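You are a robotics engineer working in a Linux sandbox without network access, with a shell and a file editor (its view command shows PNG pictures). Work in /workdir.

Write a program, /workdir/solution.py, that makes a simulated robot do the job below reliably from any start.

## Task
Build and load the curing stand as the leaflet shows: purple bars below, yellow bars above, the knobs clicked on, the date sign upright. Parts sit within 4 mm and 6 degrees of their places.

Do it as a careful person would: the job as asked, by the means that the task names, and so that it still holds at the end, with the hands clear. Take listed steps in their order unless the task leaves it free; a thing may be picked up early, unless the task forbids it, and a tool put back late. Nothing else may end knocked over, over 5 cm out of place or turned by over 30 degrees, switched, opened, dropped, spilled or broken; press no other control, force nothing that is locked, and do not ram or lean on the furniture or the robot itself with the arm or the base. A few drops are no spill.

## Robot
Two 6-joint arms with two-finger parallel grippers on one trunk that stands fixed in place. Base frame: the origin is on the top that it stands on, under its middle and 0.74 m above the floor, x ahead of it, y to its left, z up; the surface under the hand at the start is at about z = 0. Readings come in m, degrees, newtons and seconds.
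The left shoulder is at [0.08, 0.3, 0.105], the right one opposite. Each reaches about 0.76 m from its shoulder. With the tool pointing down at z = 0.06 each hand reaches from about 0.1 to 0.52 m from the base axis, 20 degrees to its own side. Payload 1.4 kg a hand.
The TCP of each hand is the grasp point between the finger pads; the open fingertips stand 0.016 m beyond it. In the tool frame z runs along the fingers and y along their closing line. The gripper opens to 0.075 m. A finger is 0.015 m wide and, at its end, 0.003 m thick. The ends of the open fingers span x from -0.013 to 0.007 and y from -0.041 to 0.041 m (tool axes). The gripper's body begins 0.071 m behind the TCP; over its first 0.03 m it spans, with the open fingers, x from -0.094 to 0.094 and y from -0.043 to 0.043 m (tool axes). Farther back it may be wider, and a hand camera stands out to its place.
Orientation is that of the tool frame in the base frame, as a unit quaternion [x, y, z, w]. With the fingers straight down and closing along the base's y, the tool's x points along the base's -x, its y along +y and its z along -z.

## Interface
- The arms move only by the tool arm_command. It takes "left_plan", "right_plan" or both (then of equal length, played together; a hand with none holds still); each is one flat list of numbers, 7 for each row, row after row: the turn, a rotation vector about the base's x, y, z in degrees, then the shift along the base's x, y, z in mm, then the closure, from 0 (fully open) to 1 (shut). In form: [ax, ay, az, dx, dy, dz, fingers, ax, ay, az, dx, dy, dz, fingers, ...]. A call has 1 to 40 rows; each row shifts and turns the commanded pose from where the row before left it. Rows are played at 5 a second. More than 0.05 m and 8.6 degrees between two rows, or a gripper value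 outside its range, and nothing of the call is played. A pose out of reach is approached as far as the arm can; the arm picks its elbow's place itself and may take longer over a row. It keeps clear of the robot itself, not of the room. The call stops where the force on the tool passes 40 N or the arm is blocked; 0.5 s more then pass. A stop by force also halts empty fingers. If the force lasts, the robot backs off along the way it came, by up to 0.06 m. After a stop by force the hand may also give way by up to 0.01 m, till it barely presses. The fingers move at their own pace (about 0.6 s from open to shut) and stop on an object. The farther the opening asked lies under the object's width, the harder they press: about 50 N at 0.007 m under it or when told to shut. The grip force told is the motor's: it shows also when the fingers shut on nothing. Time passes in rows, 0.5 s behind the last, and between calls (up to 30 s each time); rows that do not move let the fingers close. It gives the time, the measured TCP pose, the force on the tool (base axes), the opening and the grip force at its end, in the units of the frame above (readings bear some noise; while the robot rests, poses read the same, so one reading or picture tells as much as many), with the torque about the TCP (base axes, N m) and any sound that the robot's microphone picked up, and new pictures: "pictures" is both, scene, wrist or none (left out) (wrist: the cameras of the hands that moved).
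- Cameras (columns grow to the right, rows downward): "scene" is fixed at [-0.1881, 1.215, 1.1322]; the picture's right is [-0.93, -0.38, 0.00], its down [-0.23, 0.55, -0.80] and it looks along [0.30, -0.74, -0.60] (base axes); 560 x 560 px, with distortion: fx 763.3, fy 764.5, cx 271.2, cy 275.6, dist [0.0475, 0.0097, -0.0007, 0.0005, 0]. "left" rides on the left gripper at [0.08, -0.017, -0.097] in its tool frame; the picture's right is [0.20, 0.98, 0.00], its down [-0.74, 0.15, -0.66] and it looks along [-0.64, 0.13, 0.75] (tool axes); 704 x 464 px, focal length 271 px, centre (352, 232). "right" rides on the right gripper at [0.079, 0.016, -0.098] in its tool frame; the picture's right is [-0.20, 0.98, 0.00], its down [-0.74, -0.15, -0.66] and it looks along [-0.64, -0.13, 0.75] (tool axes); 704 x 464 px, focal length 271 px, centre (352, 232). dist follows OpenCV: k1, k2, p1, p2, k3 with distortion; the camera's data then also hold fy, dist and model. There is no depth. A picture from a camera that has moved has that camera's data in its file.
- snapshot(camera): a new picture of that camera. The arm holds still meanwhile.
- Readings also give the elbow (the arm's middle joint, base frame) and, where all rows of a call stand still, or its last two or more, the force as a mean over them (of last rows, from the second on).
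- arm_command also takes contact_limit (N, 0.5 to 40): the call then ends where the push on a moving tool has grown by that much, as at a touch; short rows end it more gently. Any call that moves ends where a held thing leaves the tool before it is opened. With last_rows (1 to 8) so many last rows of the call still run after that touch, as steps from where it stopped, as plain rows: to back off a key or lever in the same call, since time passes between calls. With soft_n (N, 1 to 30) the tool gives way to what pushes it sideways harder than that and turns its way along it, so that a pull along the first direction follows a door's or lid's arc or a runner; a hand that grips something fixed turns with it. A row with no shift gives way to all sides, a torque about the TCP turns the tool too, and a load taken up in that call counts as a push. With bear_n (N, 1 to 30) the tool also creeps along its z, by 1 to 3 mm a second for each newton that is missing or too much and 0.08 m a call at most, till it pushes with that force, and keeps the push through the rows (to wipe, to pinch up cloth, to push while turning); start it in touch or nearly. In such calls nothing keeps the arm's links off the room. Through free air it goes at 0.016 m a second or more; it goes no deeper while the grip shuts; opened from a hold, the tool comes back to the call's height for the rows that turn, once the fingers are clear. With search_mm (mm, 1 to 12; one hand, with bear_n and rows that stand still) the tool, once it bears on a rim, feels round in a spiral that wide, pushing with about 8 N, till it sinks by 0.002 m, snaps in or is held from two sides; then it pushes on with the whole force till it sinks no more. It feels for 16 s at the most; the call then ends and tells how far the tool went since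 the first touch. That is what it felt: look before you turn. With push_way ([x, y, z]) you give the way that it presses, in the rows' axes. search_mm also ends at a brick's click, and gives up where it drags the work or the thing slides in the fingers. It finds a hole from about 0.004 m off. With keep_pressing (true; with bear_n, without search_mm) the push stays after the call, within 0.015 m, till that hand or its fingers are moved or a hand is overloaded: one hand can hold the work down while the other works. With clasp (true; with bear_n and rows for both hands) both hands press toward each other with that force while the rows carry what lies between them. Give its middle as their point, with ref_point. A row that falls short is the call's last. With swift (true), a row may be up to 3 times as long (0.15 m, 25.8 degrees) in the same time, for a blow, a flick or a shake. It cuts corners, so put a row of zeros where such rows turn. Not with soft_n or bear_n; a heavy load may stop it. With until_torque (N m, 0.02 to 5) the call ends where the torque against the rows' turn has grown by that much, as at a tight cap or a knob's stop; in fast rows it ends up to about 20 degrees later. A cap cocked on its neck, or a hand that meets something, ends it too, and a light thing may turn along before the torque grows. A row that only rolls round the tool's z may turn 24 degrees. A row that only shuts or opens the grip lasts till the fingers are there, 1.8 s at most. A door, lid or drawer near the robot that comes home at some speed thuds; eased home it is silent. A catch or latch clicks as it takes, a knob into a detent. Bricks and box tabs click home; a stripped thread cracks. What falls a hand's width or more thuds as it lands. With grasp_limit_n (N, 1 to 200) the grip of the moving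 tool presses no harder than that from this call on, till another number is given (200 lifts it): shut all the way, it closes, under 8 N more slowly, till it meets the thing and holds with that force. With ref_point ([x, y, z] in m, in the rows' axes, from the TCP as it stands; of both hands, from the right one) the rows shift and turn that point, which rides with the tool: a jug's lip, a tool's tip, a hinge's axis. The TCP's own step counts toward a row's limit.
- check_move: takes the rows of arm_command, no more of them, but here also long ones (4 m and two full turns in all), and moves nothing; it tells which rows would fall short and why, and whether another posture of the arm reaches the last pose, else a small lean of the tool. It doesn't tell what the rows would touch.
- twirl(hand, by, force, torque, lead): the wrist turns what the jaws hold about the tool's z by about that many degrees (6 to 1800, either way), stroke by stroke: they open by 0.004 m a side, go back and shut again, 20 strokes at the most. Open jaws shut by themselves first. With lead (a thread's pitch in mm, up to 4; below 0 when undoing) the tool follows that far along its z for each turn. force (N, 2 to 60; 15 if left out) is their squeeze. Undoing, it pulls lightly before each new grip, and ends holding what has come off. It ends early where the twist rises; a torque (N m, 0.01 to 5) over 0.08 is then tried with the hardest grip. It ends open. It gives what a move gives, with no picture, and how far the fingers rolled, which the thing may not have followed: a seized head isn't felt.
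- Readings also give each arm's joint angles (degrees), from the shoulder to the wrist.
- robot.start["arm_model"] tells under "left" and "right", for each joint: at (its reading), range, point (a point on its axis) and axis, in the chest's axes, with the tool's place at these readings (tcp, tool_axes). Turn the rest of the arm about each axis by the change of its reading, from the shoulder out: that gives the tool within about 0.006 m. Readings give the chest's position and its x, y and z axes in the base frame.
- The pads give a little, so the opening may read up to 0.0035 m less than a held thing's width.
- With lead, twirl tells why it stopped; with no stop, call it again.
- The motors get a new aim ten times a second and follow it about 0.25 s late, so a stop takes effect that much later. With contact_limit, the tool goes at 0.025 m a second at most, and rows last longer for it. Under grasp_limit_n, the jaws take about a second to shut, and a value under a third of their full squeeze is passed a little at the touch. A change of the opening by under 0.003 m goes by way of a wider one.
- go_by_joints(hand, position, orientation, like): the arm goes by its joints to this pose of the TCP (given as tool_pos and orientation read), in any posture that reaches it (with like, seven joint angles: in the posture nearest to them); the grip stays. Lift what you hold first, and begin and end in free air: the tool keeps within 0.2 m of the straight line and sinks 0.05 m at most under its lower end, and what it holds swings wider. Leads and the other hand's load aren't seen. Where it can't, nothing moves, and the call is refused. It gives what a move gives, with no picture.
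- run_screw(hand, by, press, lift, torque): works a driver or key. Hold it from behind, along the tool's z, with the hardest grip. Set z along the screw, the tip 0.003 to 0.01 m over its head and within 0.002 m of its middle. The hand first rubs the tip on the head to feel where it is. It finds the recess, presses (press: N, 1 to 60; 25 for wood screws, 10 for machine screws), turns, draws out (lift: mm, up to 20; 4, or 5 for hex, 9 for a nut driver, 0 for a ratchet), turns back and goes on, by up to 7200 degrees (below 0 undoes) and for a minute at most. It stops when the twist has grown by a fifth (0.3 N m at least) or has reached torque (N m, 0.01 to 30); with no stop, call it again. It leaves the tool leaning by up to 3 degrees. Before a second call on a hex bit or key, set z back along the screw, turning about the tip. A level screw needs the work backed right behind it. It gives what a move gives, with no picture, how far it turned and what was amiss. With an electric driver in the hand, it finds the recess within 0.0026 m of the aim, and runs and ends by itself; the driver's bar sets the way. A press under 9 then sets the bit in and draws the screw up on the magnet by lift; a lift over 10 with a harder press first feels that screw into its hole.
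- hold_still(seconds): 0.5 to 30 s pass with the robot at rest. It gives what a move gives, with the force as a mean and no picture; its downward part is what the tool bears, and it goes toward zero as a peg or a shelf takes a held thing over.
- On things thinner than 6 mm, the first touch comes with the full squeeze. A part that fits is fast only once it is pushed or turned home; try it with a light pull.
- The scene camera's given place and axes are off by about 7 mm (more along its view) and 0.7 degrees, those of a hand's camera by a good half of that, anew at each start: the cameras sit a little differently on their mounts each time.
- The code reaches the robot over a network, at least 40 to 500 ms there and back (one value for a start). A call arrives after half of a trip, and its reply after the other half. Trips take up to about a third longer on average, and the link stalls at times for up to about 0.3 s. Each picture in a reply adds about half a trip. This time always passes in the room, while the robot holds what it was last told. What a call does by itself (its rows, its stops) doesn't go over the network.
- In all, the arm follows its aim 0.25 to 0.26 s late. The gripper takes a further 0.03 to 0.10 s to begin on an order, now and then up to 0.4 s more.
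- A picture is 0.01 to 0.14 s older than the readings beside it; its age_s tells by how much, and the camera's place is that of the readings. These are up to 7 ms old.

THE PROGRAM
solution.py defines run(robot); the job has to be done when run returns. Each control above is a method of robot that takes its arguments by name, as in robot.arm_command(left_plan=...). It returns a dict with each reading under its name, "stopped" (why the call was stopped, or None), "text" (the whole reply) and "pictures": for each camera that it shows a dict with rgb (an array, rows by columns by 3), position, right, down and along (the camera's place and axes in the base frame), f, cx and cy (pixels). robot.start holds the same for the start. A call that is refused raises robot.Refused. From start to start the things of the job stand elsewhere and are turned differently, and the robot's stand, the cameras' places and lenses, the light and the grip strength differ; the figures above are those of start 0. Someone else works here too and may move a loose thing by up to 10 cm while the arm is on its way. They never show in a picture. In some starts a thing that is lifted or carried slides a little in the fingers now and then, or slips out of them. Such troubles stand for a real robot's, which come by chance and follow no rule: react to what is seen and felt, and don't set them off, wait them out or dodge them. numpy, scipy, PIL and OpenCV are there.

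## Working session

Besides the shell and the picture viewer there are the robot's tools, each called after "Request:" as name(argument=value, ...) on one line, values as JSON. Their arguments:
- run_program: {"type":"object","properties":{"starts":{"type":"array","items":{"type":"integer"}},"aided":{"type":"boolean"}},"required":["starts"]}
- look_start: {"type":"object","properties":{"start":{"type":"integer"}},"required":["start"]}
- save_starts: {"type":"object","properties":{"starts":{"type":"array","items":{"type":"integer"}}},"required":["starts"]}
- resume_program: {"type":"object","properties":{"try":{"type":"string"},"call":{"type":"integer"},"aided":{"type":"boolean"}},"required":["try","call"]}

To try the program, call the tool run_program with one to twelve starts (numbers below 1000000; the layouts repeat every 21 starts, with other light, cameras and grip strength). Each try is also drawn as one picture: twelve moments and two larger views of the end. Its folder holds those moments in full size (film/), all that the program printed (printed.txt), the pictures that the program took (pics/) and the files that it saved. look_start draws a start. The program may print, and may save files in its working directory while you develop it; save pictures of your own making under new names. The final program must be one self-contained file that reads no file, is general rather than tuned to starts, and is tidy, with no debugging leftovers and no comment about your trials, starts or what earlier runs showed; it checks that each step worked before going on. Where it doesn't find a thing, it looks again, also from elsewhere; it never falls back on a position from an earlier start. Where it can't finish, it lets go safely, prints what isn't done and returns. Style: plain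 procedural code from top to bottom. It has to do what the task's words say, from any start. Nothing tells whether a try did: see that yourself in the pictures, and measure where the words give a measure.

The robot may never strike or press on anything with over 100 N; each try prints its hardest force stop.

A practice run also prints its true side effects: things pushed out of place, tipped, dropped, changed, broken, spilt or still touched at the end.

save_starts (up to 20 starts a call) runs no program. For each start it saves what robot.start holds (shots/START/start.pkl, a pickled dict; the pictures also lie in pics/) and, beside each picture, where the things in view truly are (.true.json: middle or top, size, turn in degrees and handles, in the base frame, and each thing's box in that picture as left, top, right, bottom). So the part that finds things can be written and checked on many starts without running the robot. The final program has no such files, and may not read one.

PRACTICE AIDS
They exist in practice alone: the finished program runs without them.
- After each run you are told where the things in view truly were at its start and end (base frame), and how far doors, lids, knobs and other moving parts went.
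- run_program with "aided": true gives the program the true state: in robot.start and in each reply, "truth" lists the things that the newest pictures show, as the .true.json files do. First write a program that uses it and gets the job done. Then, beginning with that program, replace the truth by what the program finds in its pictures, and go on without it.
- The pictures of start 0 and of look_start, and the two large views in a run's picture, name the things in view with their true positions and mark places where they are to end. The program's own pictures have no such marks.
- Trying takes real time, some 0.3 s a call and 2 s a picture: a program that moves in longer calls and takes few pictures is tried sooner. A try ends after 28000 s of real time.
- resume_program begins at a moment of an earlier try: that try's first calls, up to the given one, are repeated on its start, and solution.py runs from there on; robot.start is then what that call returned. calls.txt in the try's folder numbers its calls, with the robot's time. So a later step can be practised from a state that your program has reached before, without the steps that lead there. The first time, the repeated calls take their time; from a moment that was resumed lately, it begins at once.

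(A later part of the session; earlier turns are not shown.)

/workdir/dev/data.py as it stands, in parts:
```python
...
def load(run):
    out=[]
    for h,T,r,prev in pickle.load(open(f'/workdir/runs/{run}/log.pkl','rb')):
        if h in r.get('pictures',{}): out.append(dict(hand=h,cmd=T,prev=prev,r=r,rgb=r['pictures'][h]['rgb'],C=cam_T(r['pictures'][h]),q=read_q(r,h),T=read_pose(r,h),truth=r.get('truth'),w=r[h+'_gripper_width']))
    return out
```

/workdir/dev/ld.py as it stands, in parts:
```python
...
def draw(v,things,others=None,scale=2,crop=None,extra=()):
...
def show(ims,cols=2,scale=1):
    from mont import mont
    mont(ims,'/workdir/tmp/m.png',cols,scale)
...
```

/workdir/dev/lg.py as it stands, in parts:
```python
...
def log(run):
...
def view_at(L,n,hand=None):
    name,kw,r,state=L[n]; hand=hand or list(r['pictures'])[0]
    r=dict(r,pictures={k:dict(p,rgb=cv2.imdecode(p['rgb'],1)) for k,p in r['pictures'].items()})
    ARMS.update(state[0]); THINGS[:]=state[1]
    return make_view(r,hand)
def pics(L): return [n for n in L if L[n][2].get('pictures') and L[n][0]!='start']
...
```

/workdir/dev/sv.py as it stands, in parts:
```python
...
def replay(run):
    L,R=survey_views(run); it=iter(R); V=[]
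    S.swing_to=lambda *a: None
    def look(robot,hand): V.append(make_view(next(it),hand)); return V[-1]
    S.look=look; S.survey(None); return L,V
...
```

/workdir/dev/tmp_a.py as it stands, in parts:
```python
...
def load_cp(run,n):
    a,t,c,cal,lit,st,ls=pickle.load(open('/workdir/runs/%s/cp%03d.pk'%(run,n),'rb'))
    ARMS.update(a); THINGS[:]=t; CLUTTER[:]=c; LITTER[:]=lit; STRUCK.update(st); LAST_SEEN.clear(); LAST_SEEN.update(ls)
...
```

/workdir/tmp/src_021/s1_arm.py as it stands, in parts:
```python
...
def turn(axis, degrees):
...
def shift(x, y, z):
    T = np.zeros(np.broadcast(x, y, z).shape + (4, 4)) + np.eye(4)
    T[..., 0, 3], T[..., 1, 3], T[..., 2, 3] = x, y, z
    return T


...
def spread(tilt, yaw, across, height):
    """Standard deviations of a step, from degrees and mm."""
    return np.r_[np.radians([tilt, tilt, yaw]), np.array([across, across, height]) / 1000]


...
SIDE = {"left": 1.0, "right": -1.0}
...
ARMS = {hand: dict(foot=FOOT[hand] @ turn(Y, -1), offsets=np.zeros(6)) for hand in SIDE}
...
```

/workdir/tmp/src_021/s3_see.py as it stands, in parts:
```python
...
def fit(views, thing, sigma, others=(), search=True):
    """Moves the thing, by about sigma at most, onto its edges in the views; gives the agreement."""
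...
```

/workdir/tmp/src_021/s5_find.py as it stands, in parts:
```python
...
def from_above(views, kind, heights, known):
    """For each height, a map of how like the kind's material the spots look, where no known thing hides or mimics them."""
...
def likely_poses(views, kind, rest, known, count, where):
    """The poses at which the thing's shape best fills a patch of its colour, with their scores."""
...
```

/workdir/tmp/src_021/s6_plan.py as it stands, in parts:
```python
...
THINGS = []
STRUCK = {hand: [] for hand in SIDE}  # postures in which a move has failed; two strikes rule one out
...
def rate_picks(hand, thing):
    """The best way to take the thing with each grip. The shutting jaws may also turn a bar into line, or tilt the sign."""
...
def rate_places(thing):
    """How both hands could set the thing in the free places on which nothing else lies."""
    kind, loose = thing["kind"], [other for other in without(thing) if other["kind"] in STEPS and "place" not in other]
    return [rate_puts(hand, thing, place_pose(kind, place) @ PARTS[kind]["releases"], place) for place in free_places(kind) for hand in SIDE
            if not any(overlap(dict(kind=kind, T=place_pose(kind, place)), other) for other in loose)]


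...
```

View /workdir/tmp/m.png

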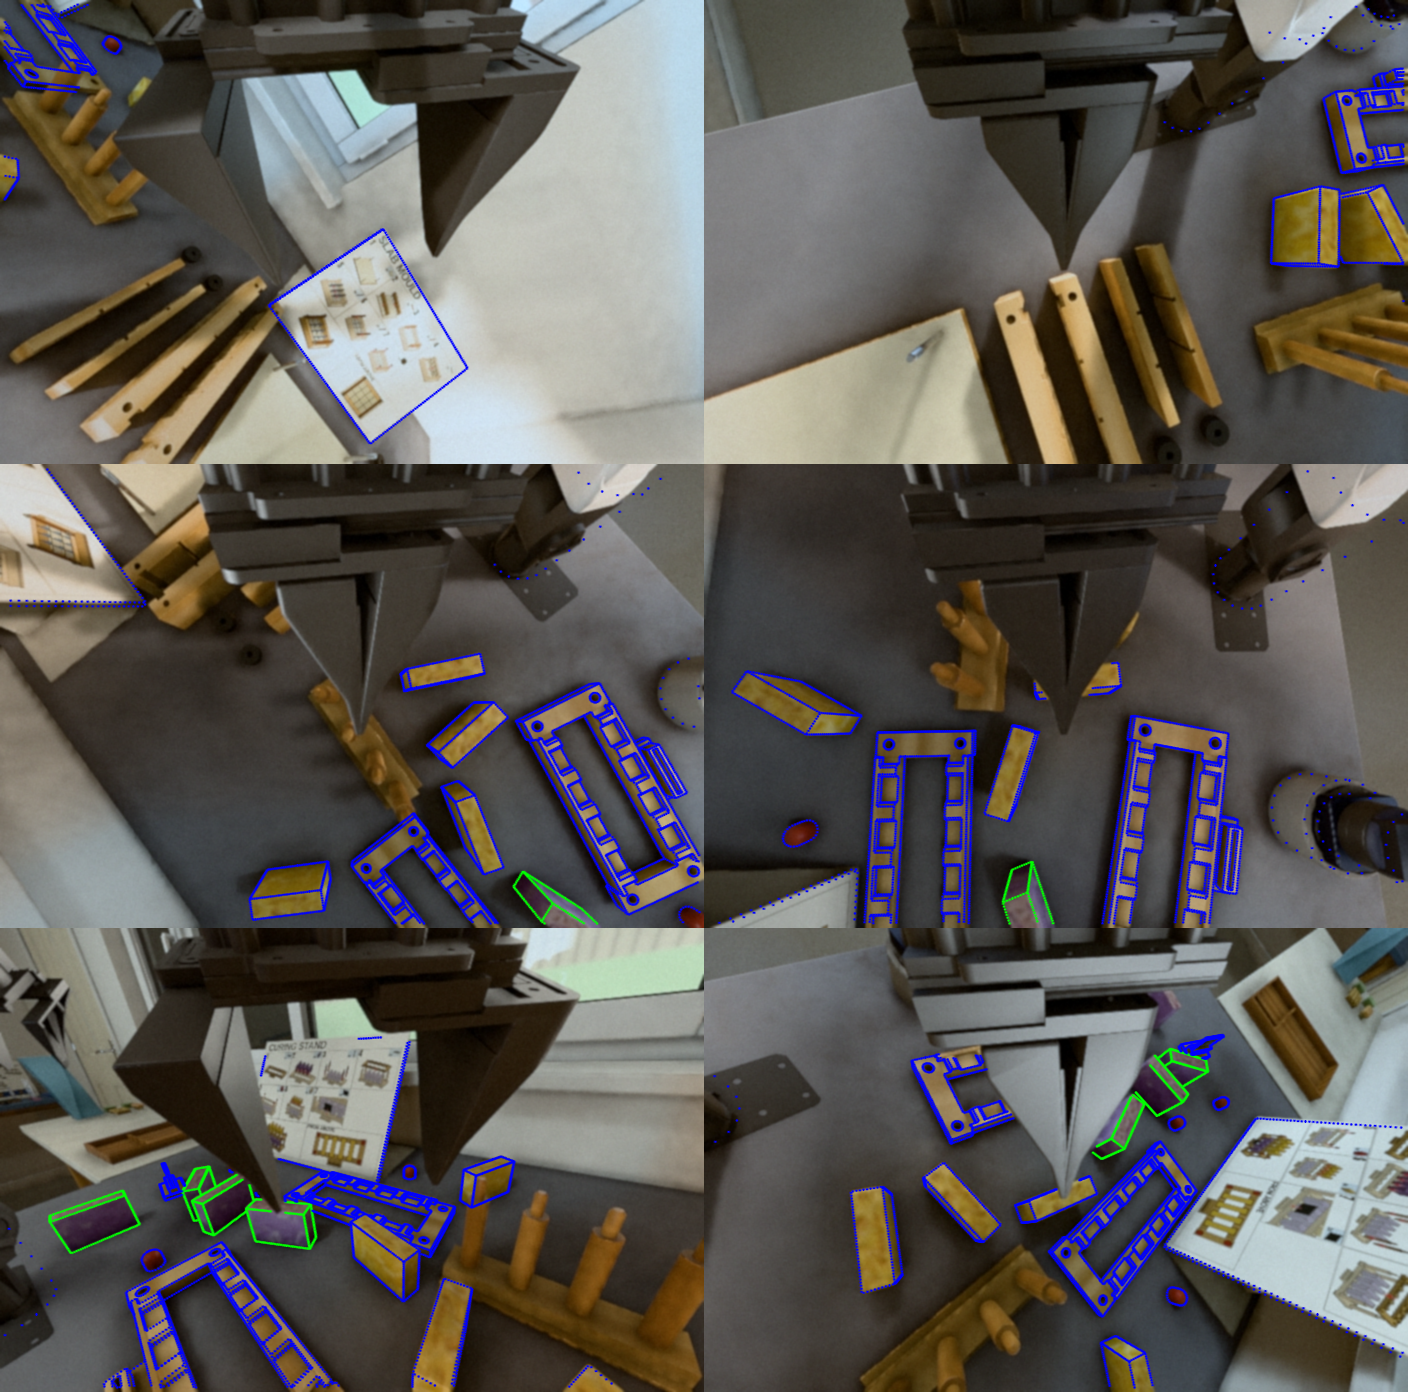

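```bash
cd /workdir/dev; export OMP_NUM_THREADS=1 OPENBLAS_NUM_THREADS=1; cat > t_r.py <<'E'
from sv import *
import pickle
L,V=replay('021_start87')
pickle.dump((V,dict(ARMS),list(THINGS)),open('../tmp/v87.pk','wb'))
E
python t_r.py | tail -1 | cut -c1-80; cat > t_r2.py <<'E'
from lg import *
from s8_survey import *
V,A,T=pickle.load(open('../tmp/v87.pk','rb')); ARMS.update(A); THINGS[:]=T
for known in ([t for t in T if t['kind'] in('leaflet','purple','knob')],[t for t in T if t['kind'] in('leaflet','purple','knob','base','deck')],T):
    P=likely_poses(V,'full rack',np.eye(4),known,30,True)
    print([(round(float(s),2),tuple((p[:2,3]*100).round().astype(int).tolist())) for s,p in P])
t=dict(kind='full rack',T=shift(.39,-.225,0)@turn(2,-93))
print(fit(V,t,spread(.01,6,6,.01),T),t['T'][:3,3],t['shown'])
h=0.11*np.array([0.15, 0.45, 0.62, 0.9])
M=from_above(V,'full rack',h,T)
show([cv2.cvtColor((m*255).astype(np.uint8),cv2.COLOR_GRAY2BGR) for m in M],2,1.5)
E
python t_r2.py
```

```text
survey purple 0.91 purple 0.87 purple 0.88 purple 0.93 knob 0.97 knob 0.91 knob 
[(0.48, (23, 6)), (0.47, (49, 2)), (0.47, (49, 4)), (0.47, (49, 8)), (0.46, (22, 2)), (0.46, (15, 8)), (0.46, (41, 8)), (0.46, (54, 78)), (0.46, (22, 0)), (0.45, (49, 78)), (0.45, (22, -2)), (0.45, (38, 78)), (0.45, (45, 78)), (0.45, (14, 2)), (0.44, (41, 78)), (0.44, (14, -1)), (0.44, (41, 5)), (0.43, (40, -22)), (0.42, (41, 0)), (0.4, (32, -98)), (0.4, (66, -68)), (0.4, (63, -69)), (0.39, (31, -43)), (0.39, (37, -98)), (0.39, (41, -12)), (0.38, (26, -98)), (0.38, (33, -15)), (0.38, (40, -17)), (0.38, (41, -7)), (0.38, (49, -60))]
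[(0.46, (54, 78)), (0.45, (49, 78)), (0.45, (38, 78)), (0.45, (45, 78)), (0.44, (41, 78)), (0.44, (40, -22)), (0.4, (32, -98)), (0.4, (66, -68)), (0.4, (63, -69)), (0.39, (31, -43)), (0.39, (33, -15)), (0.39, (37, -98)), (0.38, (26, -98)), (0.38, (39, -12)), (0.38, (49, -60)), (0.37, (34, -8)), (0.37, (36, -96)), (0.37, (46, -55)), (0.36, (31, -96)), (0.36, (40, -17)), (0.36, (32, -12)), (0.36, (38, -18)), (0.36, (49, -56)), (0.36, (40, -27)), (0.36, (33, -18)), (0.35, (38, 74)), (0.35, (30, -61)), (0.35, (23, -51)), (0.35, (61, -15)), (0.35, (28, -16))]
[(0.46, (54, 78)), (0.45, (49, 78)), (0.45, (38, 78)), (0.45, (45, 78)), (0.44, (41, 78)), (0.44, (40, -22)), (0.4, (32, -98)), (0.4, (66, -68)), (0.4, (63, -69)), (0.39, (31, -43)), (0.39, (37, -98)), (0.38, (26, -98)), (0.38, (40, -12)), (0.38, (49, -60)), (0.38, (39, -18)), (0.37, (36, -96)), (0.37, (46, -55)), (0.36, (31, -96)), (0.36, (34, -19)), (0.36, (49, -56)), (0.36, (40, -27)), (0.35, (38, 74)), (0.35, (30, -61)), (0.35, (34, -17)), (0.35, (23, -51)), (0.34, (42, -62)), (0.34, (29, -48)), (0.34, (45, 74)), (0.34, (30, -50)), (0.34, (42, -59))]
0.8322664890835625 [ 0.39 -0.22  0.  ] 3868
```

View /workdir/tmp/m.png

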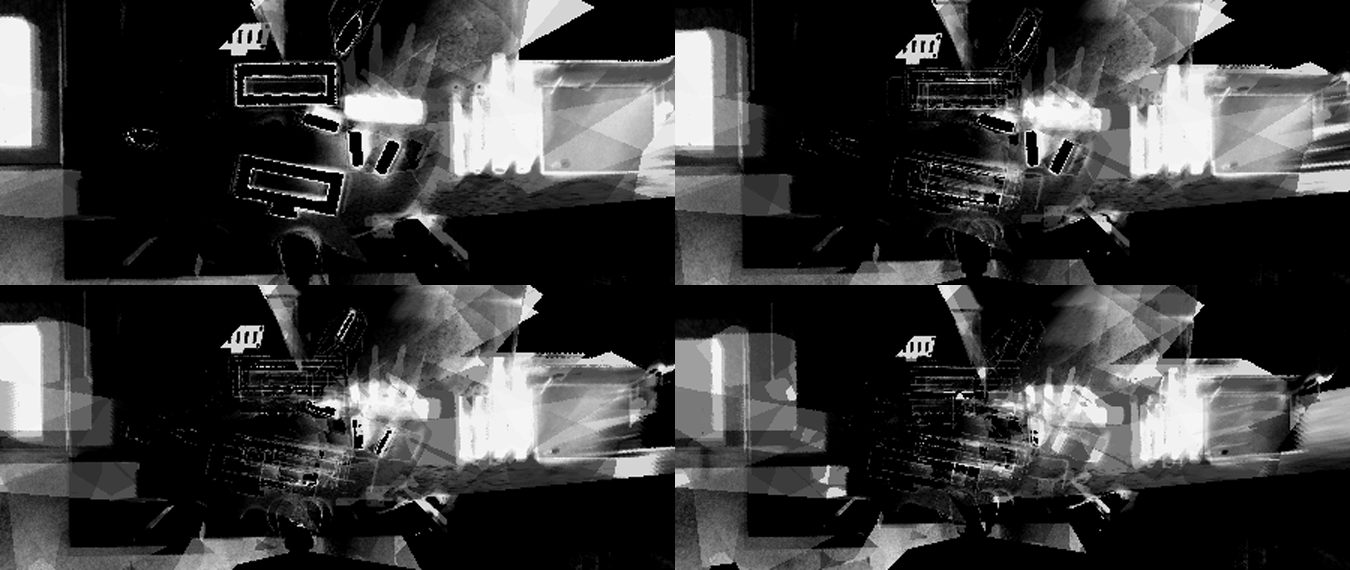

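```bash
cd /workdir/runs; grep -v "^ *$" 021_start85/printed.txt | cut -c1-190 | grep -n -v -E "miss|  load|  stand|  shut|settle|ease|target" | sed -n '20,200p' | cut -d: -f2- | head -70; ls 021_start85/cp* | tr '\n' ' ' | sed 's/021_start85\///g'; cat ../dev/tmp_a.py | head -30
```

```text
[255] post right grip 11 place 2 15.2 [ 0.39 -0.5   0.01] 
[281]   check post 0.91 vs 0.91 122 [-0.2   0.21 -0.16] [0.13 0.32 0.42] doubt [0.21 0.08 0.34] 
[281] deck right grip 8 place 0 15.5 [ 0.45 -0.12  0.  ] 
[287] deck right grip 12 place 0 15.6 [ 0.47 -0.11 -0.  ] 
Trouble: the stand is not where it was
[384]   follow base 0.57 0.57 [-0.32 -0.9   0.01]
[384]   doubt deck 0 [ 314.92 -119.79  108.17] 0.38 4691 [ 2.64  1.44 -0.17]
[384]   seek deck T0.90 s0.50 n4317 [320. -90. 110.] z0.97 | T0.90 s0.47 n4318 [320. -90. 110.] z0.97 | T0.76 s0.42 n3016 [320. -93. 122.] z-0.97 | T0.74 s0.46 n2971 [320. -94. 126.] z-0.98
[384]   found deck [320.03 -89.89 110.2 ] [-0.01 -0.25  0.97] 
[384]   follow rack 0.93 0.93 [-4.8   1.72 -0.  ]
[384]   follow holder 0.90 0.90 [-0.08 -0.41  0.  ]
[384] deck right grip 12 place 0 16.4 [ 0.32 -0.09  0.11] 
[413]   check deck 0.95 vs 0.95 558 [ 0.01  0.03 -0.04] [ 0.06 -0.09  0.02] doubt [0.06 0.09 0.1 ] 
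[413] knob left grip 6 place 1 15.0 [0.4 0.2 0. ] 
[436] knob right grip 6 place 3 15.0 [ 0.18 -0.03  0.  ] 
[465] knob right grip 1 place 0 14.0 [0.33 0.06 0.  ] 
[492] knob right grip 8 place 2 13.6 [0.34 0.17 0.  ] 
[522] yellow right grip 5 place 3 15.4 [ 0.12 -0.53  0.03] 
[550]   check yellow 0.72 vs 0.74 121 [-2.71 -0.75  1.66] [-0.14  0.84  0.16] doubt [0.21 0.03 0.15] 
[550] yellow right grip 6 place 1 14.6 [ 0.59 -0.26  0.03] 
[575]   check yellow 0.46 vs 0.47 107 [ 0.67 -0.53  0.4 ] [ 0.27  0.7  -0.42] doubt [0.23 0.04 0.11] 
[575] yellow right grip 19 place 2 9.6 [ 0.18 -0.36  0.03] 
[606]   check yellow 0.73 vs 0.74 101 [ 0.58 -0.28  1.15] [ 0.21  0.03 -1.  ] doubt [0.18 0.11 0.13] 
[606] yellow right grip 10 place None 19.2 [ 0.11 -0.19  0.03] NUDGE
[615]   nudge 0.98 121 [ 1.92 -0.2   0.  ] [ 40.61 -54.54   0.  ] 
[664]   follow base 0.85 0.85 [-0.06  0.07  0.01]
[664]   seek yellow T0.97 s0.49 n543 [ 136. -247.   30.] z1.00 | T0.97 s0.48 n543 [ 136. -247.   30.] z1.00 | T0.97 s0.48 n543 [ 136. -247.   30.] z-1.00 | 0.94 s0.38 n547 [ 136. -247.   30.
[664]   found yellow [ 136.28 -246.76   30.33] [ 0.01 -0.01  1.  ] 
[664]   follow rack 0.92 0.92 [-0.48 -1.34 -0.  ]
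[664]   follow holder 0.89 0.89 [-0.06  0.39 -0.  ]
[664] yellow right grip 17 place None 5.9 [ 0.14 -0.25  0.03] NUDGE
[671]   nudge 0.97 115 [-0.36  0.8   0.  ] [-10.61 -36.49   0.  ] 
[723]   follow base 0.85 0.85 [ 0.26 -0.03 -0.  ]
[723]   seek yellow T0.92 s0.53 n565 [ 118. -260.   31.] z1.00 | 0.90 s0.42 n566 [ 118. -260.   30.] z1.00 | T0.91 s0.53 n565 [ 118. -260.   31.] z1.00 | 0.90 s0.41 n566 [ 118. -260.   30.] 
[723]   found yellow [ 118.28 -260.3    30.89] [0.01 0.01 1.  ] 
[723]   follow rack 0.94 0.94 [ 0.2  0.6 -0. ]
[723]   follow holder 0.87 0.87 [-0.14 -0.11 -0.  ]
Trouble: no hand can move a yellow part
[764]   follow base 0.86 0.86 [-0.18 -0.11 -0.  ]
[764]   follow rack 0.94 0.94 [-0.39 -0.   -0.  ]
[764]   follow holder 0.88 0.88 [0.16 0.14 0.  ]
Trouble: no hand can move a yellow part
[803]   follow base 0.86 0.86 [ 0.22 -0.04  0.  ]
[803]   follow rack 0.86 0.86 [ 1.39  0.21 -0.  ]
[803]   follow holder 0.90 0.90 [-0.07 -0.18  0.  ]
Trouble: no hand can move a yellow part
[847]   follow base 0.84 0.84 [-0.23  0.44 -0.01]
[847]   follow rack 0.92 0.92 [-0.59  1.93 -0.  ]
[847]   follow holder 0.86 0.86 [ 0.11  0.05 -0.  ]
Trouble: no hand can move a yellow part
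Not done: 1 x yellow, 1 x sign
                                                                                                                                                                                              
cp046.pk cp075.pk cp104.pk cp130.pk cp158.pk cp160.pk cp184.pk cp212.pk cp255.pk cp281.pk cp287.pk cp337.pk cp384.pk cp413.pk cp436.pk cp465.pk cp492.pk cp522.pk cp550.pk cp575.pk cp606.pk cp621.pk cp664.pk cp677.pk cp723.pk cp764.pk cp803.pk cp847.pk from lg import *
import s6_plan as S, time
from s8_survey import *
def load_cp(run,n):
    a,t,c,cal,lit,st,ls=pickle.load(open('/workdir/runs/%s/cp%03d.pk'%(run,n),'rb'))
    ARMS.update(a); THINGS[:]=t; CLUTTER[:]=c; LITTER[:]=lit; STRUCK.update(st); LAST_SEEN.clear(); LAST_SEEN.update(ls)
if __name__=='__main__':
    load_cp('018_start82',470)
    m=plan_move('sign',0); h=m['hand']; print(m['grip'])
    load=dict(kind='sign',grip=inv(PARTS['sign']['grips'][m['grip']]))
    ends=joints_of(h,np.array([backed(m['take'],.03),up(m['put'],.03)])); print(ends)
    ob=obstacles(h,m['thing'])
    for z in (0,.01,.02,.03,.05,.07,.09,.12,.15):
        q=joints_of(h,up(m['put'],z)); print(z,q.round(),'%.1f body %.1f'%(clearance(h,q,.003,ob,load)*1e3,body_gap(h,q,.003,load)*1e3))
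    for i in range(4):
        t=time.time(); p=find_path(h,*ends,.003,ob,load); print(None if p is None else (len(p),clearance(h,p,.003,ob,load).min()),time.time()-t)
```

```bash
cd /workdir/src; cat s7_move.py
```

```text
from s6_plan import *


# ---------------------------------------------------------------- moving

STIFFNESS = np.radians([80, 80, 80, 10, 10, 10])  # N m for each degree between a joint and its aim
# Friction holds each joint short of its aim; a dying wobble of the aim lets the joints settle on it.
SWAY = np.array([1, -1, 1, 1, 1, 1])
WOBBLE = np.outer([0.9, -0.9, 0.9, -0.9, 0.8, -0.8, 0.7, -0.7, 0.6, -0.6, 0.5, -0.5, 0.4, -0.4, 0.3, -0.3, 0], SWAY)


def note(reply):
    for hand, arm in ARMS.items():
        arm.update(read=told_joints(reply, hand), width=reply[hand + "_gripper_width"])
        arm["heard"] = arm.get("heard", "") + str(reply.get("heard") or "")
    return reply


def take_stock(reply, hand):
    """Takes the hand's pose in this reply for its commanded pose."""
    note(reply)
    ARMS[hand].update(command=told_tool(reply, hand), aim=told_joints(reply, hand), droop=np.zeros(6))


def joints_now(hand):
    return true_joints(hand, ARMS[hand]["read"])


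def tool_now(hand):
    return tool_of(hand, joints_now(hand))


def row_of(step, opening):
    return [*np.degrees(step[:3]), *(1000 * step[3:]), 1 - opening / OPEN]


def send(robot, hand, aims, opening=None, picture=False):
    """Plays a row for each of these joint readings, with the jaws told to take that opening."""
    arm, aims, rows = ARMS[hand], np.array(aims), []
    if np.isnan(aims).any():
        raise RuntimeError("a pose is out of reach")
    arm.update(aim=aims[-1], opening=arm["opening"] if opening is None else opening)
    stretch = np.minimum(7.2 * np.exp((34.6 - aims[:, 2]) / 9), 10)  # a nearly straight arm falls short
    for pose in tool_of(hand, aims + np.outer(stretch, [0, 0.55, -1, 0.55, 0, 0]), told=True):
        step, arm["command"] = step_between(arm["command"], pose), pose
        count = 1 + int(max(np.linalg.norm(step[:3]) / np.radians(8), np.linalg.norm(step[3:]) / 0.045))
        rows += [row_of(step / count, arm["opening"])] * count
    for first in range(0, len(rows), 40):
        plan = {hand + "_plan": np.ravel(rows[first:first + 40]).tolist()}
        reply = note(robot.arm_command(**plan, pictures="wrist" if picture else "none"))
        if reply["stopped"] or "out of reach" in reply["text"]:
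            take_stock(reply, hand)
            raise RuntimeError(f"the {hand} arm was stopped: {reply['stopped'] or 'a pose is out of reach'}")
    return reply


def paced(hand, path, speed=1.0):
    """Aims along a path of true joint angles, slow at both ends."""
    if np.isnan(path).any():
        raise RuntimeError("a pose is out of reach")
    path = np.vstack([ARMS[hand]["aim"], read_joints(hand, path[1:])])
    tools = tool_of(hand, path, told=True)
    steps = np.array([step_between(A, B) for A, B in zip(tools, tools[1:])])
    cost = np.maximum(np.linalg.norm(steps[:, :3], axis=1) / np.radians(5), np.linalg.norm(steps[:, 3:], axis=1) / 0.028)
    along = np.r_[0, np.cumsum(cost + 1e-6)] / speed
    marks = along[-1] * (1 - np.cos(np.linspace(0, np.pi, int(1.55 * along[-1]) + 3)[1:])) / 2
    return np.array([np.interp(marks, along, column) for column in path.T]).T


def slide(robot, hand, goal):
    """Moves the tool slowly and straight to the goal."""
    start = tool_now(hand)
    step = step_between(start, goal)
    line = joints_of(hand, np.array([moved(start, share * step) for share in np.linspace(0, 1, 6)]))
    send(robot, hand, paced(hand, line + ARMS[hand]["droop"], 0.4))


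def travel(robot, hand, goal, opening=None, load=None):
    """Takes the arm, and the load in its hand, round the things to these true joint angles."""
    if np.isnan(goal).any():
        raise RuntimeError("a pose is out of reach")
    path = find_path(hand, joints_now(hand), goal, max(ARMS[hand]["width"], opening or 0), obstacles(hand, load), load)
    if path is None:
        raise RuntimeError(f"the {hand} arm finds no way")
    ARMS[hand].update(droop=np.zeros(6), hover=0)
    send(robot, hand, paced(hand, path), opening)
    ARMS[hand]["hover"] = tool_of(hand, goal)[Z, 3]


def settle(robot, hand, goal, within=0.0009):
    """Brings the tool onto a goal that is close by, and learns how far the arm droops there."""
    arm, wanted = ARMS[hand], read_joints(hand, joints_of(hand, goal))
    for _ in range(4):
        send(robot, hand, wanted + arm["droop"] + WOBBLE)
        miss = step_between(tool_now(hand), goal)
        if np.linalg.norm(miss[3:]) < within:
            break
        arm["droop"] = np.clip(arm["droop"] + 0.65 * np.clip(wanted - arm["read"], -1.5, 1.5), -3, 3)
    dbg('  settle', _, miss[3:] * 1e3, np.degrees(miss[:3]), 'droop', arm['droop'], 'q', arm['read'].round())
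    return np.linalg.norm(miss[3:])


def ease(robot, hand, goal, pace=0.002, circle=0.0, force=0.0):
    """Goes straight to the goal, wobbling and circling, and there pushes down with that force; gives the height left."""
    start = tool_now(hand)
    step = step_between(start, goal)
    count = 3 + int(np.linalg.norm(step[3:]) / pace)
    rows = np.arange(1, count + 8)
    poses = [moved(start, min(k / count, 1) * step + size * np.r_[0, 0, 5 * np.sin(0.6 * k), np.cos(k), np.sin(k), 0])
             for k, size in zip(rows, circle * ramp(rows, 0, 3) * ramp(rows, count + 4, count))]
    q = joints_of(hand, np.array(poses))
    sink = (goal[Z, 3] - tool_of(hand, q[-1] + 0.01 * np.eye(6))[:, Z, 3]) / np.radians(0.01)
    aims = read_joints(hand, q) + ARMS[hand]["droop"] + np.outer(ramp(rows, count - 1, count + 5), force * sink / STIFFNESS)
    reply = send(robot, hand, aims + np.outer(0.6 * (-1) ** rows * (rows < rows[-1]), SWAY))
    dbg('  ease', force, circle * 1e3, step_between(goal, tool_now(hand))[3:] * 1e3, np.degrees(step_between(goal, tool_now(hand))[:3]), 'F', np.array(reply[hand + '_ft_force']), reply.get('heard', ''))
    return tool_now(hand)[Z, 3] - goal[Z, 3]


def relax(robot, hand):
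    """Takes the push off by aiming at where the arm is."""
    aim, read = ARMS[hand]["aim"], ARMS[hand]["read"]
    send(robot, hand, np.linspace(aim, read, 3 + int(np.abs(aim - read).max() / 3))[1:])


def back_out(robot, hand):
    """Draws the tool back up to the height at which it last hung in free air."""
    height = ARMS[hand]["hover"] - tool_now(hand)[Z, 3]
    if height > 0.008:
        slide(robot, hand, backed(tool_now(hand), height))


def set_jaws(robot, hand, opening):
    send(robot, hand, [ARMS[hand]["aim"]] * 3, opening)


def look(robot, hand):
    ARMS[hand]["view"] = make_view(send(robot, hand, [ARMS[hand]["aim"]], picture=True), hand)
    return ARMS[hand]["view"]


def is_parked(hand):
    return np.abs(ARMS[hand]["aim"] - PARKED).max() < 3


def park(robot, hand):
    """Takes the arm out of the way. Stops shift the commanded pose unseen, so it is given in full there."""
    if not is_parked(hand):
        travel(robot, hand, true_joints(hand, PARKED))
        pose = ARMS[hand]["command"] = tool_of(hand, PARKED, told=True)
        note(robot.go_by_joints(hand=hand, position=pose[:3, 3].tolist(), like=np.insert(PARKED, 2, 0).tolist(),
                                orientation=Rotation.from_matrix(pose[:3, :3]).as_quat().tolist()))


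def in_reach(robot, hand, tool, opening):
    """Asks the robot whether the arm gets to that pose, with some room to spare, without meeting its body."""
    if body_gap(hand, joints_of(hand, tool), OPEN, None) < 0.02:  # the answer holds for the jaws as they stand
        park(robot, hand)
        set_jaws(robot, hand, opening)
    goal = read_joints(hand, joints_of(hand, tool))
    raised = np.r_[goal[0], PARKED[1:5], goal[5]]
    aims = np.vstack([np.linspace(ARMS[hand]["aim"], raised, 8)[1:], np.linspace(raised, goal, 4)[1:], goal + 1.2 * SWAY, goal - 1.2 * SWAY])
    poses = tool_of(hand, aims, told=True)
    rows = [row_of(step_between(A, B), opening) for A, B in zip([ARMS[hand]["command"], *poses], poses)]
    text = robot.check_move(**{hand + "_plan": np.ravel(rows).tolist()})["text"]
    dbg('  reach', text[:200]) if 'every row' not in text else None
    return not any(f"{len(rows) - k} (row" in text for k in range(3))
```

```bash
cd /workdir/runs; grep -v "^ *$" 021_start85/printed.txt | cut -c1-170 | awk -F'[][]' '$2>=281 && $2<=340' | head -50; cd ../dev; export OMP_NUM_THREADS=1 OPENBLAS_NUM_THREADS=1; cat > t_n.py <<'E'
from tmp_a import *
for n in (606,664,723):
    load_cp('021_start85',n)
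    t=[t for t in THINGS if t['kind']=='yellow' and 'place' not in t][0]
    print(n,t['T'][:3,3]*1e3,np.degrees(np.arctan2(t['T'][1,0],t['T'][0,0])), 'foot',ARMS['right']['foot'][:3,3]*1e3, 'struck',len(STRUCK['right']))
    for h in SIDE:
        p=rate_picks(h,t); print(h,'picks',[(k,round(r,1)) for k,r in enumerate(p['ratings']) if r>0])
    for put in rate_places(t): print(put['hand'],put['place'],(put['ratings']>0).sum())
E
python t_n.py
```

```text
[281]   stand base 0.93 719 [-0.39 -0.75  0.56] [-0.08  0.09 -0.16] doubt [0.06 0.04 0.06]
[281]   check post 0.91 vs 0.91 122 [-0.2   0.21 -0.16] [0.13 0.32 0.42] doubt [0.21 0.08 0.34] 
[281] deck right grip 8 place 0 15.5 [ 0.45 -0.12  0.  ] 
[285]   stand base 0.95 726 [-0.01  0.43 -0.71] [ 0.09 -0.05  0.3 ] doubt [0.05 0.06 0.12]
[287]   target open 51 0.72 521 [13.61  1.02 -0.58] [-0.05 -0.03 -0.97] doubt [0.06 0.13 0.17] 
[287] deck right grip 12 place 0 15.6 [ 0.47 -0.11 -0.  ] 
[292]   stand base 0.92 422 [-0.94  1.22  0.3 ] [ 0.03 -0.02  0.04] doubt [0.05 0.23 0.19]
[294]   target open 59 0.70 551 [-0.02  2.24  0.07] [ 0.05 -0.01 -0.16] doubt [0.06 0.18 0.13] 
[297]   settle 1 [ 0.23  0.16 -0.41] [-0.19 -0.2   0.09] droop [ 0.16  0.12  0.03 -0.02  0.02  0.11] q [ 24.  32.  87.  55.  71. -66.]
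[298]   shut 0.0234 [-0.31 -0.67  0.02]
[299]   ease 0.0 0.0 [-4.06 -2.51 -7.63] [-0.9   1.44 -0.3 ] F [ 1.3 -0.8 -0.3] 
[302]   load 0.63 467 [-0.74 -0.23 -0.45] [ 0.05  0.2  -0.15] doubt [0.11 0.08 0.14] 
[302]   stand base 0.91 233 [ 0.81 -0.45 -0.11] [-0.   -0.   -0.14] doubt [0.05 0.18 0.22]
[302]   miss [  0.46   2.31 -36.83] [0.61 0.12 0.08]
[306]   settle 2 [-0.74 -0.36  0.34] [ 0.04 -0.1  -0.13] droop [ 0.28  0.   -0.49 -0.38 -0.04  0.03] q [ 35.  -1.  99.  73.  73. -53.]
[307]   load 0.59 466 [-1.09 -0.14 -0.43] [-0.12 -0.04 -0.1 ] doubt [0.09 0.07 0.12] 
[307]   stand base 0.90 224 [-0.05  0.12  0.12] [ 0.   -0.01 -0.05] doubt [0.04 0.17 0.2 ]
[307]   miss [ -0.77  -0.59 -28.52] [-0.28 -0.35 -0.21]
[308]   settle 0 [ 0.24 -0.1   0.54] [ 0.04 -0.08  0.09] droop [ 0.28  0.   -0.49 -0.38 -0.04  0.03] q [ 35.  -2.  99.  73.  73. -52.]
[309]   ease 0.0 2.0 [1.31 3.6  4.89] [ 1.19 -0.51  0.07] F [-0.2  0.6  0.1] 
[310]   ease 3 1.0 [5.14 8.05 5.2 ] [ 2.22 -1.19  0.79] F [ 0.5 -0.6  1.8] 
[311]   load 0.64 460 [-0.65 -0.19  1.2 ] [-0.25 -6.83  0.11] doubt [0.2  0.08 0.16] 
[314]   load 0.65 463 [-1.13 -0.22  1.43] [-0.27 -6.77  0.17] doubt [0.14 0.08 0.14] 
[314]   stand base 0.88 341 [-0.58  0.51 -0.23] [ 0.   -0.01  0.1 ] doubt [0.05 0.19 0.19]
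[314]   miss [ -4.91  -9.09 -36.92] [-9.3   1.31 -0.48]
[319]   settle 3 [ 0.33 -0.66 -0.42] [-0.01 -0.02 -0.41] droop [ 0.31 -0.1  -0.44 -0.39  0.16 -0.  ] q [ 39.   2.  94.  77.  79. -51.]
[320]   load 0.63 462 [-0.93 -0.11  1.29] [-0.19 -6.73  0.22] doubt [0.15 0.07 0.14] 
[320]   stand base 0.90 248 [ 0.7  -0.44 -0.03] [-0.01 -0.01 -0.02] doubt [0.05 0.1  0.22]
[320]   miss [  0.82  -0.75 -29.54] [ 0.02  0.03 -0.35]
[321]   settle 0 [-0.7   0.01 -0.14] [ 0.01  0.15 -0.01] droop [ 0.31 -0.1  -0.44 -0.39  0.16 -0.  ] q [ 38.   2.  94.  77.  79. -51.]
[323]   ease 0.0 3.0 [-0.05  3.41  3.16] [ 0.96 -0.79  0.04] F [ 0.1 -0.5 -0.5] 
[324]   ease 3 1.0 [4.47 9.34 5.2 ] [ 2.41 -1.31  0.58] F [0.2 0.1 3. ] 
[325]   load 0.48 454 [ 0.5   0.09 -0.78] [ 0.12 -3.74  0.01] doubt [0.12 0.07 0.14] 
[328]   load 0.45 463 [-0.9   0.04 -1.14] [ 0.11 -3.23  0.11] doubt [0.11 0.08 0.13] 
[328]   stand base 0.92 336 [-0.67  0.73  0.13] [0.02 0.03 0.05] doubt [0.05 0.17 0.21]
[328]   miss [ -3.47  -9.32 -37.56] [ 0.71  1.65 -0.57]
[330]   settle 0 [ 0.23 -0.28  0.03] [ 0.09  0.14 -0.09] droop [ 0.31 -0.1  -0.44 -0.39  0.16 -0.  ] q [ 37.   0.  97.  75.  76. -52.]
[331]   load 0.45 467 [-0.46  0.06 -0.19] [ 0.03 -2.59  0.07] doubt [0.11 0.07 0.12] 
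[331]   stand base 0.90 241 [ 0.54 -0.22  0.11] [-0.01 -0.02  0.05] doubt [0.05 0.13 0.2 ]
[331]   miss [  0.51  -0.17 -27.93] [ 0.72  0.03 -0.1 ]
[332]   ease 0.0 4.0 [ 0.69  0.78 -0.51] [-0.08 -0.19  0.17] F [ 0.8  0.8 -0.7] 
[333]   ease 3 1.0 [4.17 2.91 0.72] [ 0.81 -0.77  0.26] F [0.6 0.5 0.8] 
[337]   stand deck 0.40 559 [ 4.04 -0.85 -0.04] [-0.  -0.   0.1] doubt [0.07 0.18 0.18]
606 [ 107.64 -188.97   29.48] 126.67224351975688 foot [  51.58 -300.86    0.28] struck 1
left picks []
right picks []
left 0 22
right 0 19
664 [ 136.28 -246.76   30.33] -61.21207491549884 foot [  51.58 -300.86    0.28] struck 1
left picks []
right picks []
left 0 22
right 0 19
723 [ 118.28 -260.3    30.89] 93.92044151319057 foot [  51.58 -300.86    0.28] struck 1
left picks []
right picks []
left 0 22
right 0 19
```

```bash
cd /workdir/runs; for r in *_start1 *_start22 *_start43 *_start64; do echo $r; grep -E "\] yellow (left|right) grip|Not done|built" $r/printed.txt | cut -c1-110 | head -8; done; cd ../dev; export OMP_NUM_THREADS=1 OPENBLAS_NUM_THREADS=1; cat > t_n.py <<'E'
from tmp_a import *
L=log('021_start85')
ims=[]
for n in (287,294,302,307,311,331,337):
    v=view_at(L,n)
    st=L[[k for k in pics(L) if k>n][0]][3]
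    d=[t for t in (st[1]) if t['kind']=='deck'][0]
    if n>=302 and n<337: d=dict(d,T=v['tool']@d['grip'])
    ims.append(draw(v,[d],scale=1))
show(ims[:6],2)
E
python t_n.py
```

```text
002_start1
007_start22
015_start43
[579] yellow right grip 5 place 3 13.4 [ 0.12 -0.53]
[581] yellow right grip 5 place 2 13.3 [ 0.12 -0.53]
[583] yellow right grip 5 place 1 13.3 [ 0.12 -0.53]
[585] yellow right grip 5 place 0 13.1 [ 0.12 -0.53]
[587] yellow right grip 6 place 3 13.1 [ 0.59 -0.26]
[588] yellow right grip 6 place 3 12.9 [ 0.12 -0.53]
[590] yellow right grip 6 place 2 12.9 [ 0.12 -0.53]
[592] yellow right grip 6 place 1 12.8 [ 0.12 -0.53]
016_start43
[394] yellow right grip 5 place 3 15.4 [ 0.12 -0.53  0.03]
[421] yellow right grip 6 place 1 14.9 [ 0.59 -0.26  0.03]
[447] yellow right grip 19 place 2 13.8 [ 0.11 -0.19  0.03]
[449] yellow right grip 5 place 2 12.7 [ 0.11 -0.19  0.03]
[451] yellow right grip 19 place 2 12.6 [ 0.18 -0.36  0.03]
[453] yellow right grip 12 place 2 11.3 [ 0.11 -0.19  0.03]
[455] yellow right grip 5 place 2 10.9 [ 0.18 -0.36  0.03]
[482] yellow right grip 20 place 0 10.4 [ 0.11 -0.19  0.03]
018_start64
[462] yellow right grip 5 place 3 15.4 [ 0.12 -0.53  0.03]
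[491] yellow right grip 6 place 1 14.6 [ 0.59 -0.26  0.03]
[518] yellow right grip 19 place 2 9.6 [ 0.18 -0.36  0.03]
[546] yellow left grip 63 place 0 8.2 [ 0.11 -0.19  0.03]
[601] yellow left grip 63 place 0 9.0 [ 0.11 -0.19  0.03]
[657] yellow left grip 63 place 0 8.0 [ 0.11 -0.19  0.03]
[660] yellow left grip 63 place 0 9.5 [ 0.11 -0.19  0.03]
[715] yellow left grip 63 place 0 8.5 [ 0.11 -0.19  0.03]grep: 002_start1/printed.txt: No such file or directory
```

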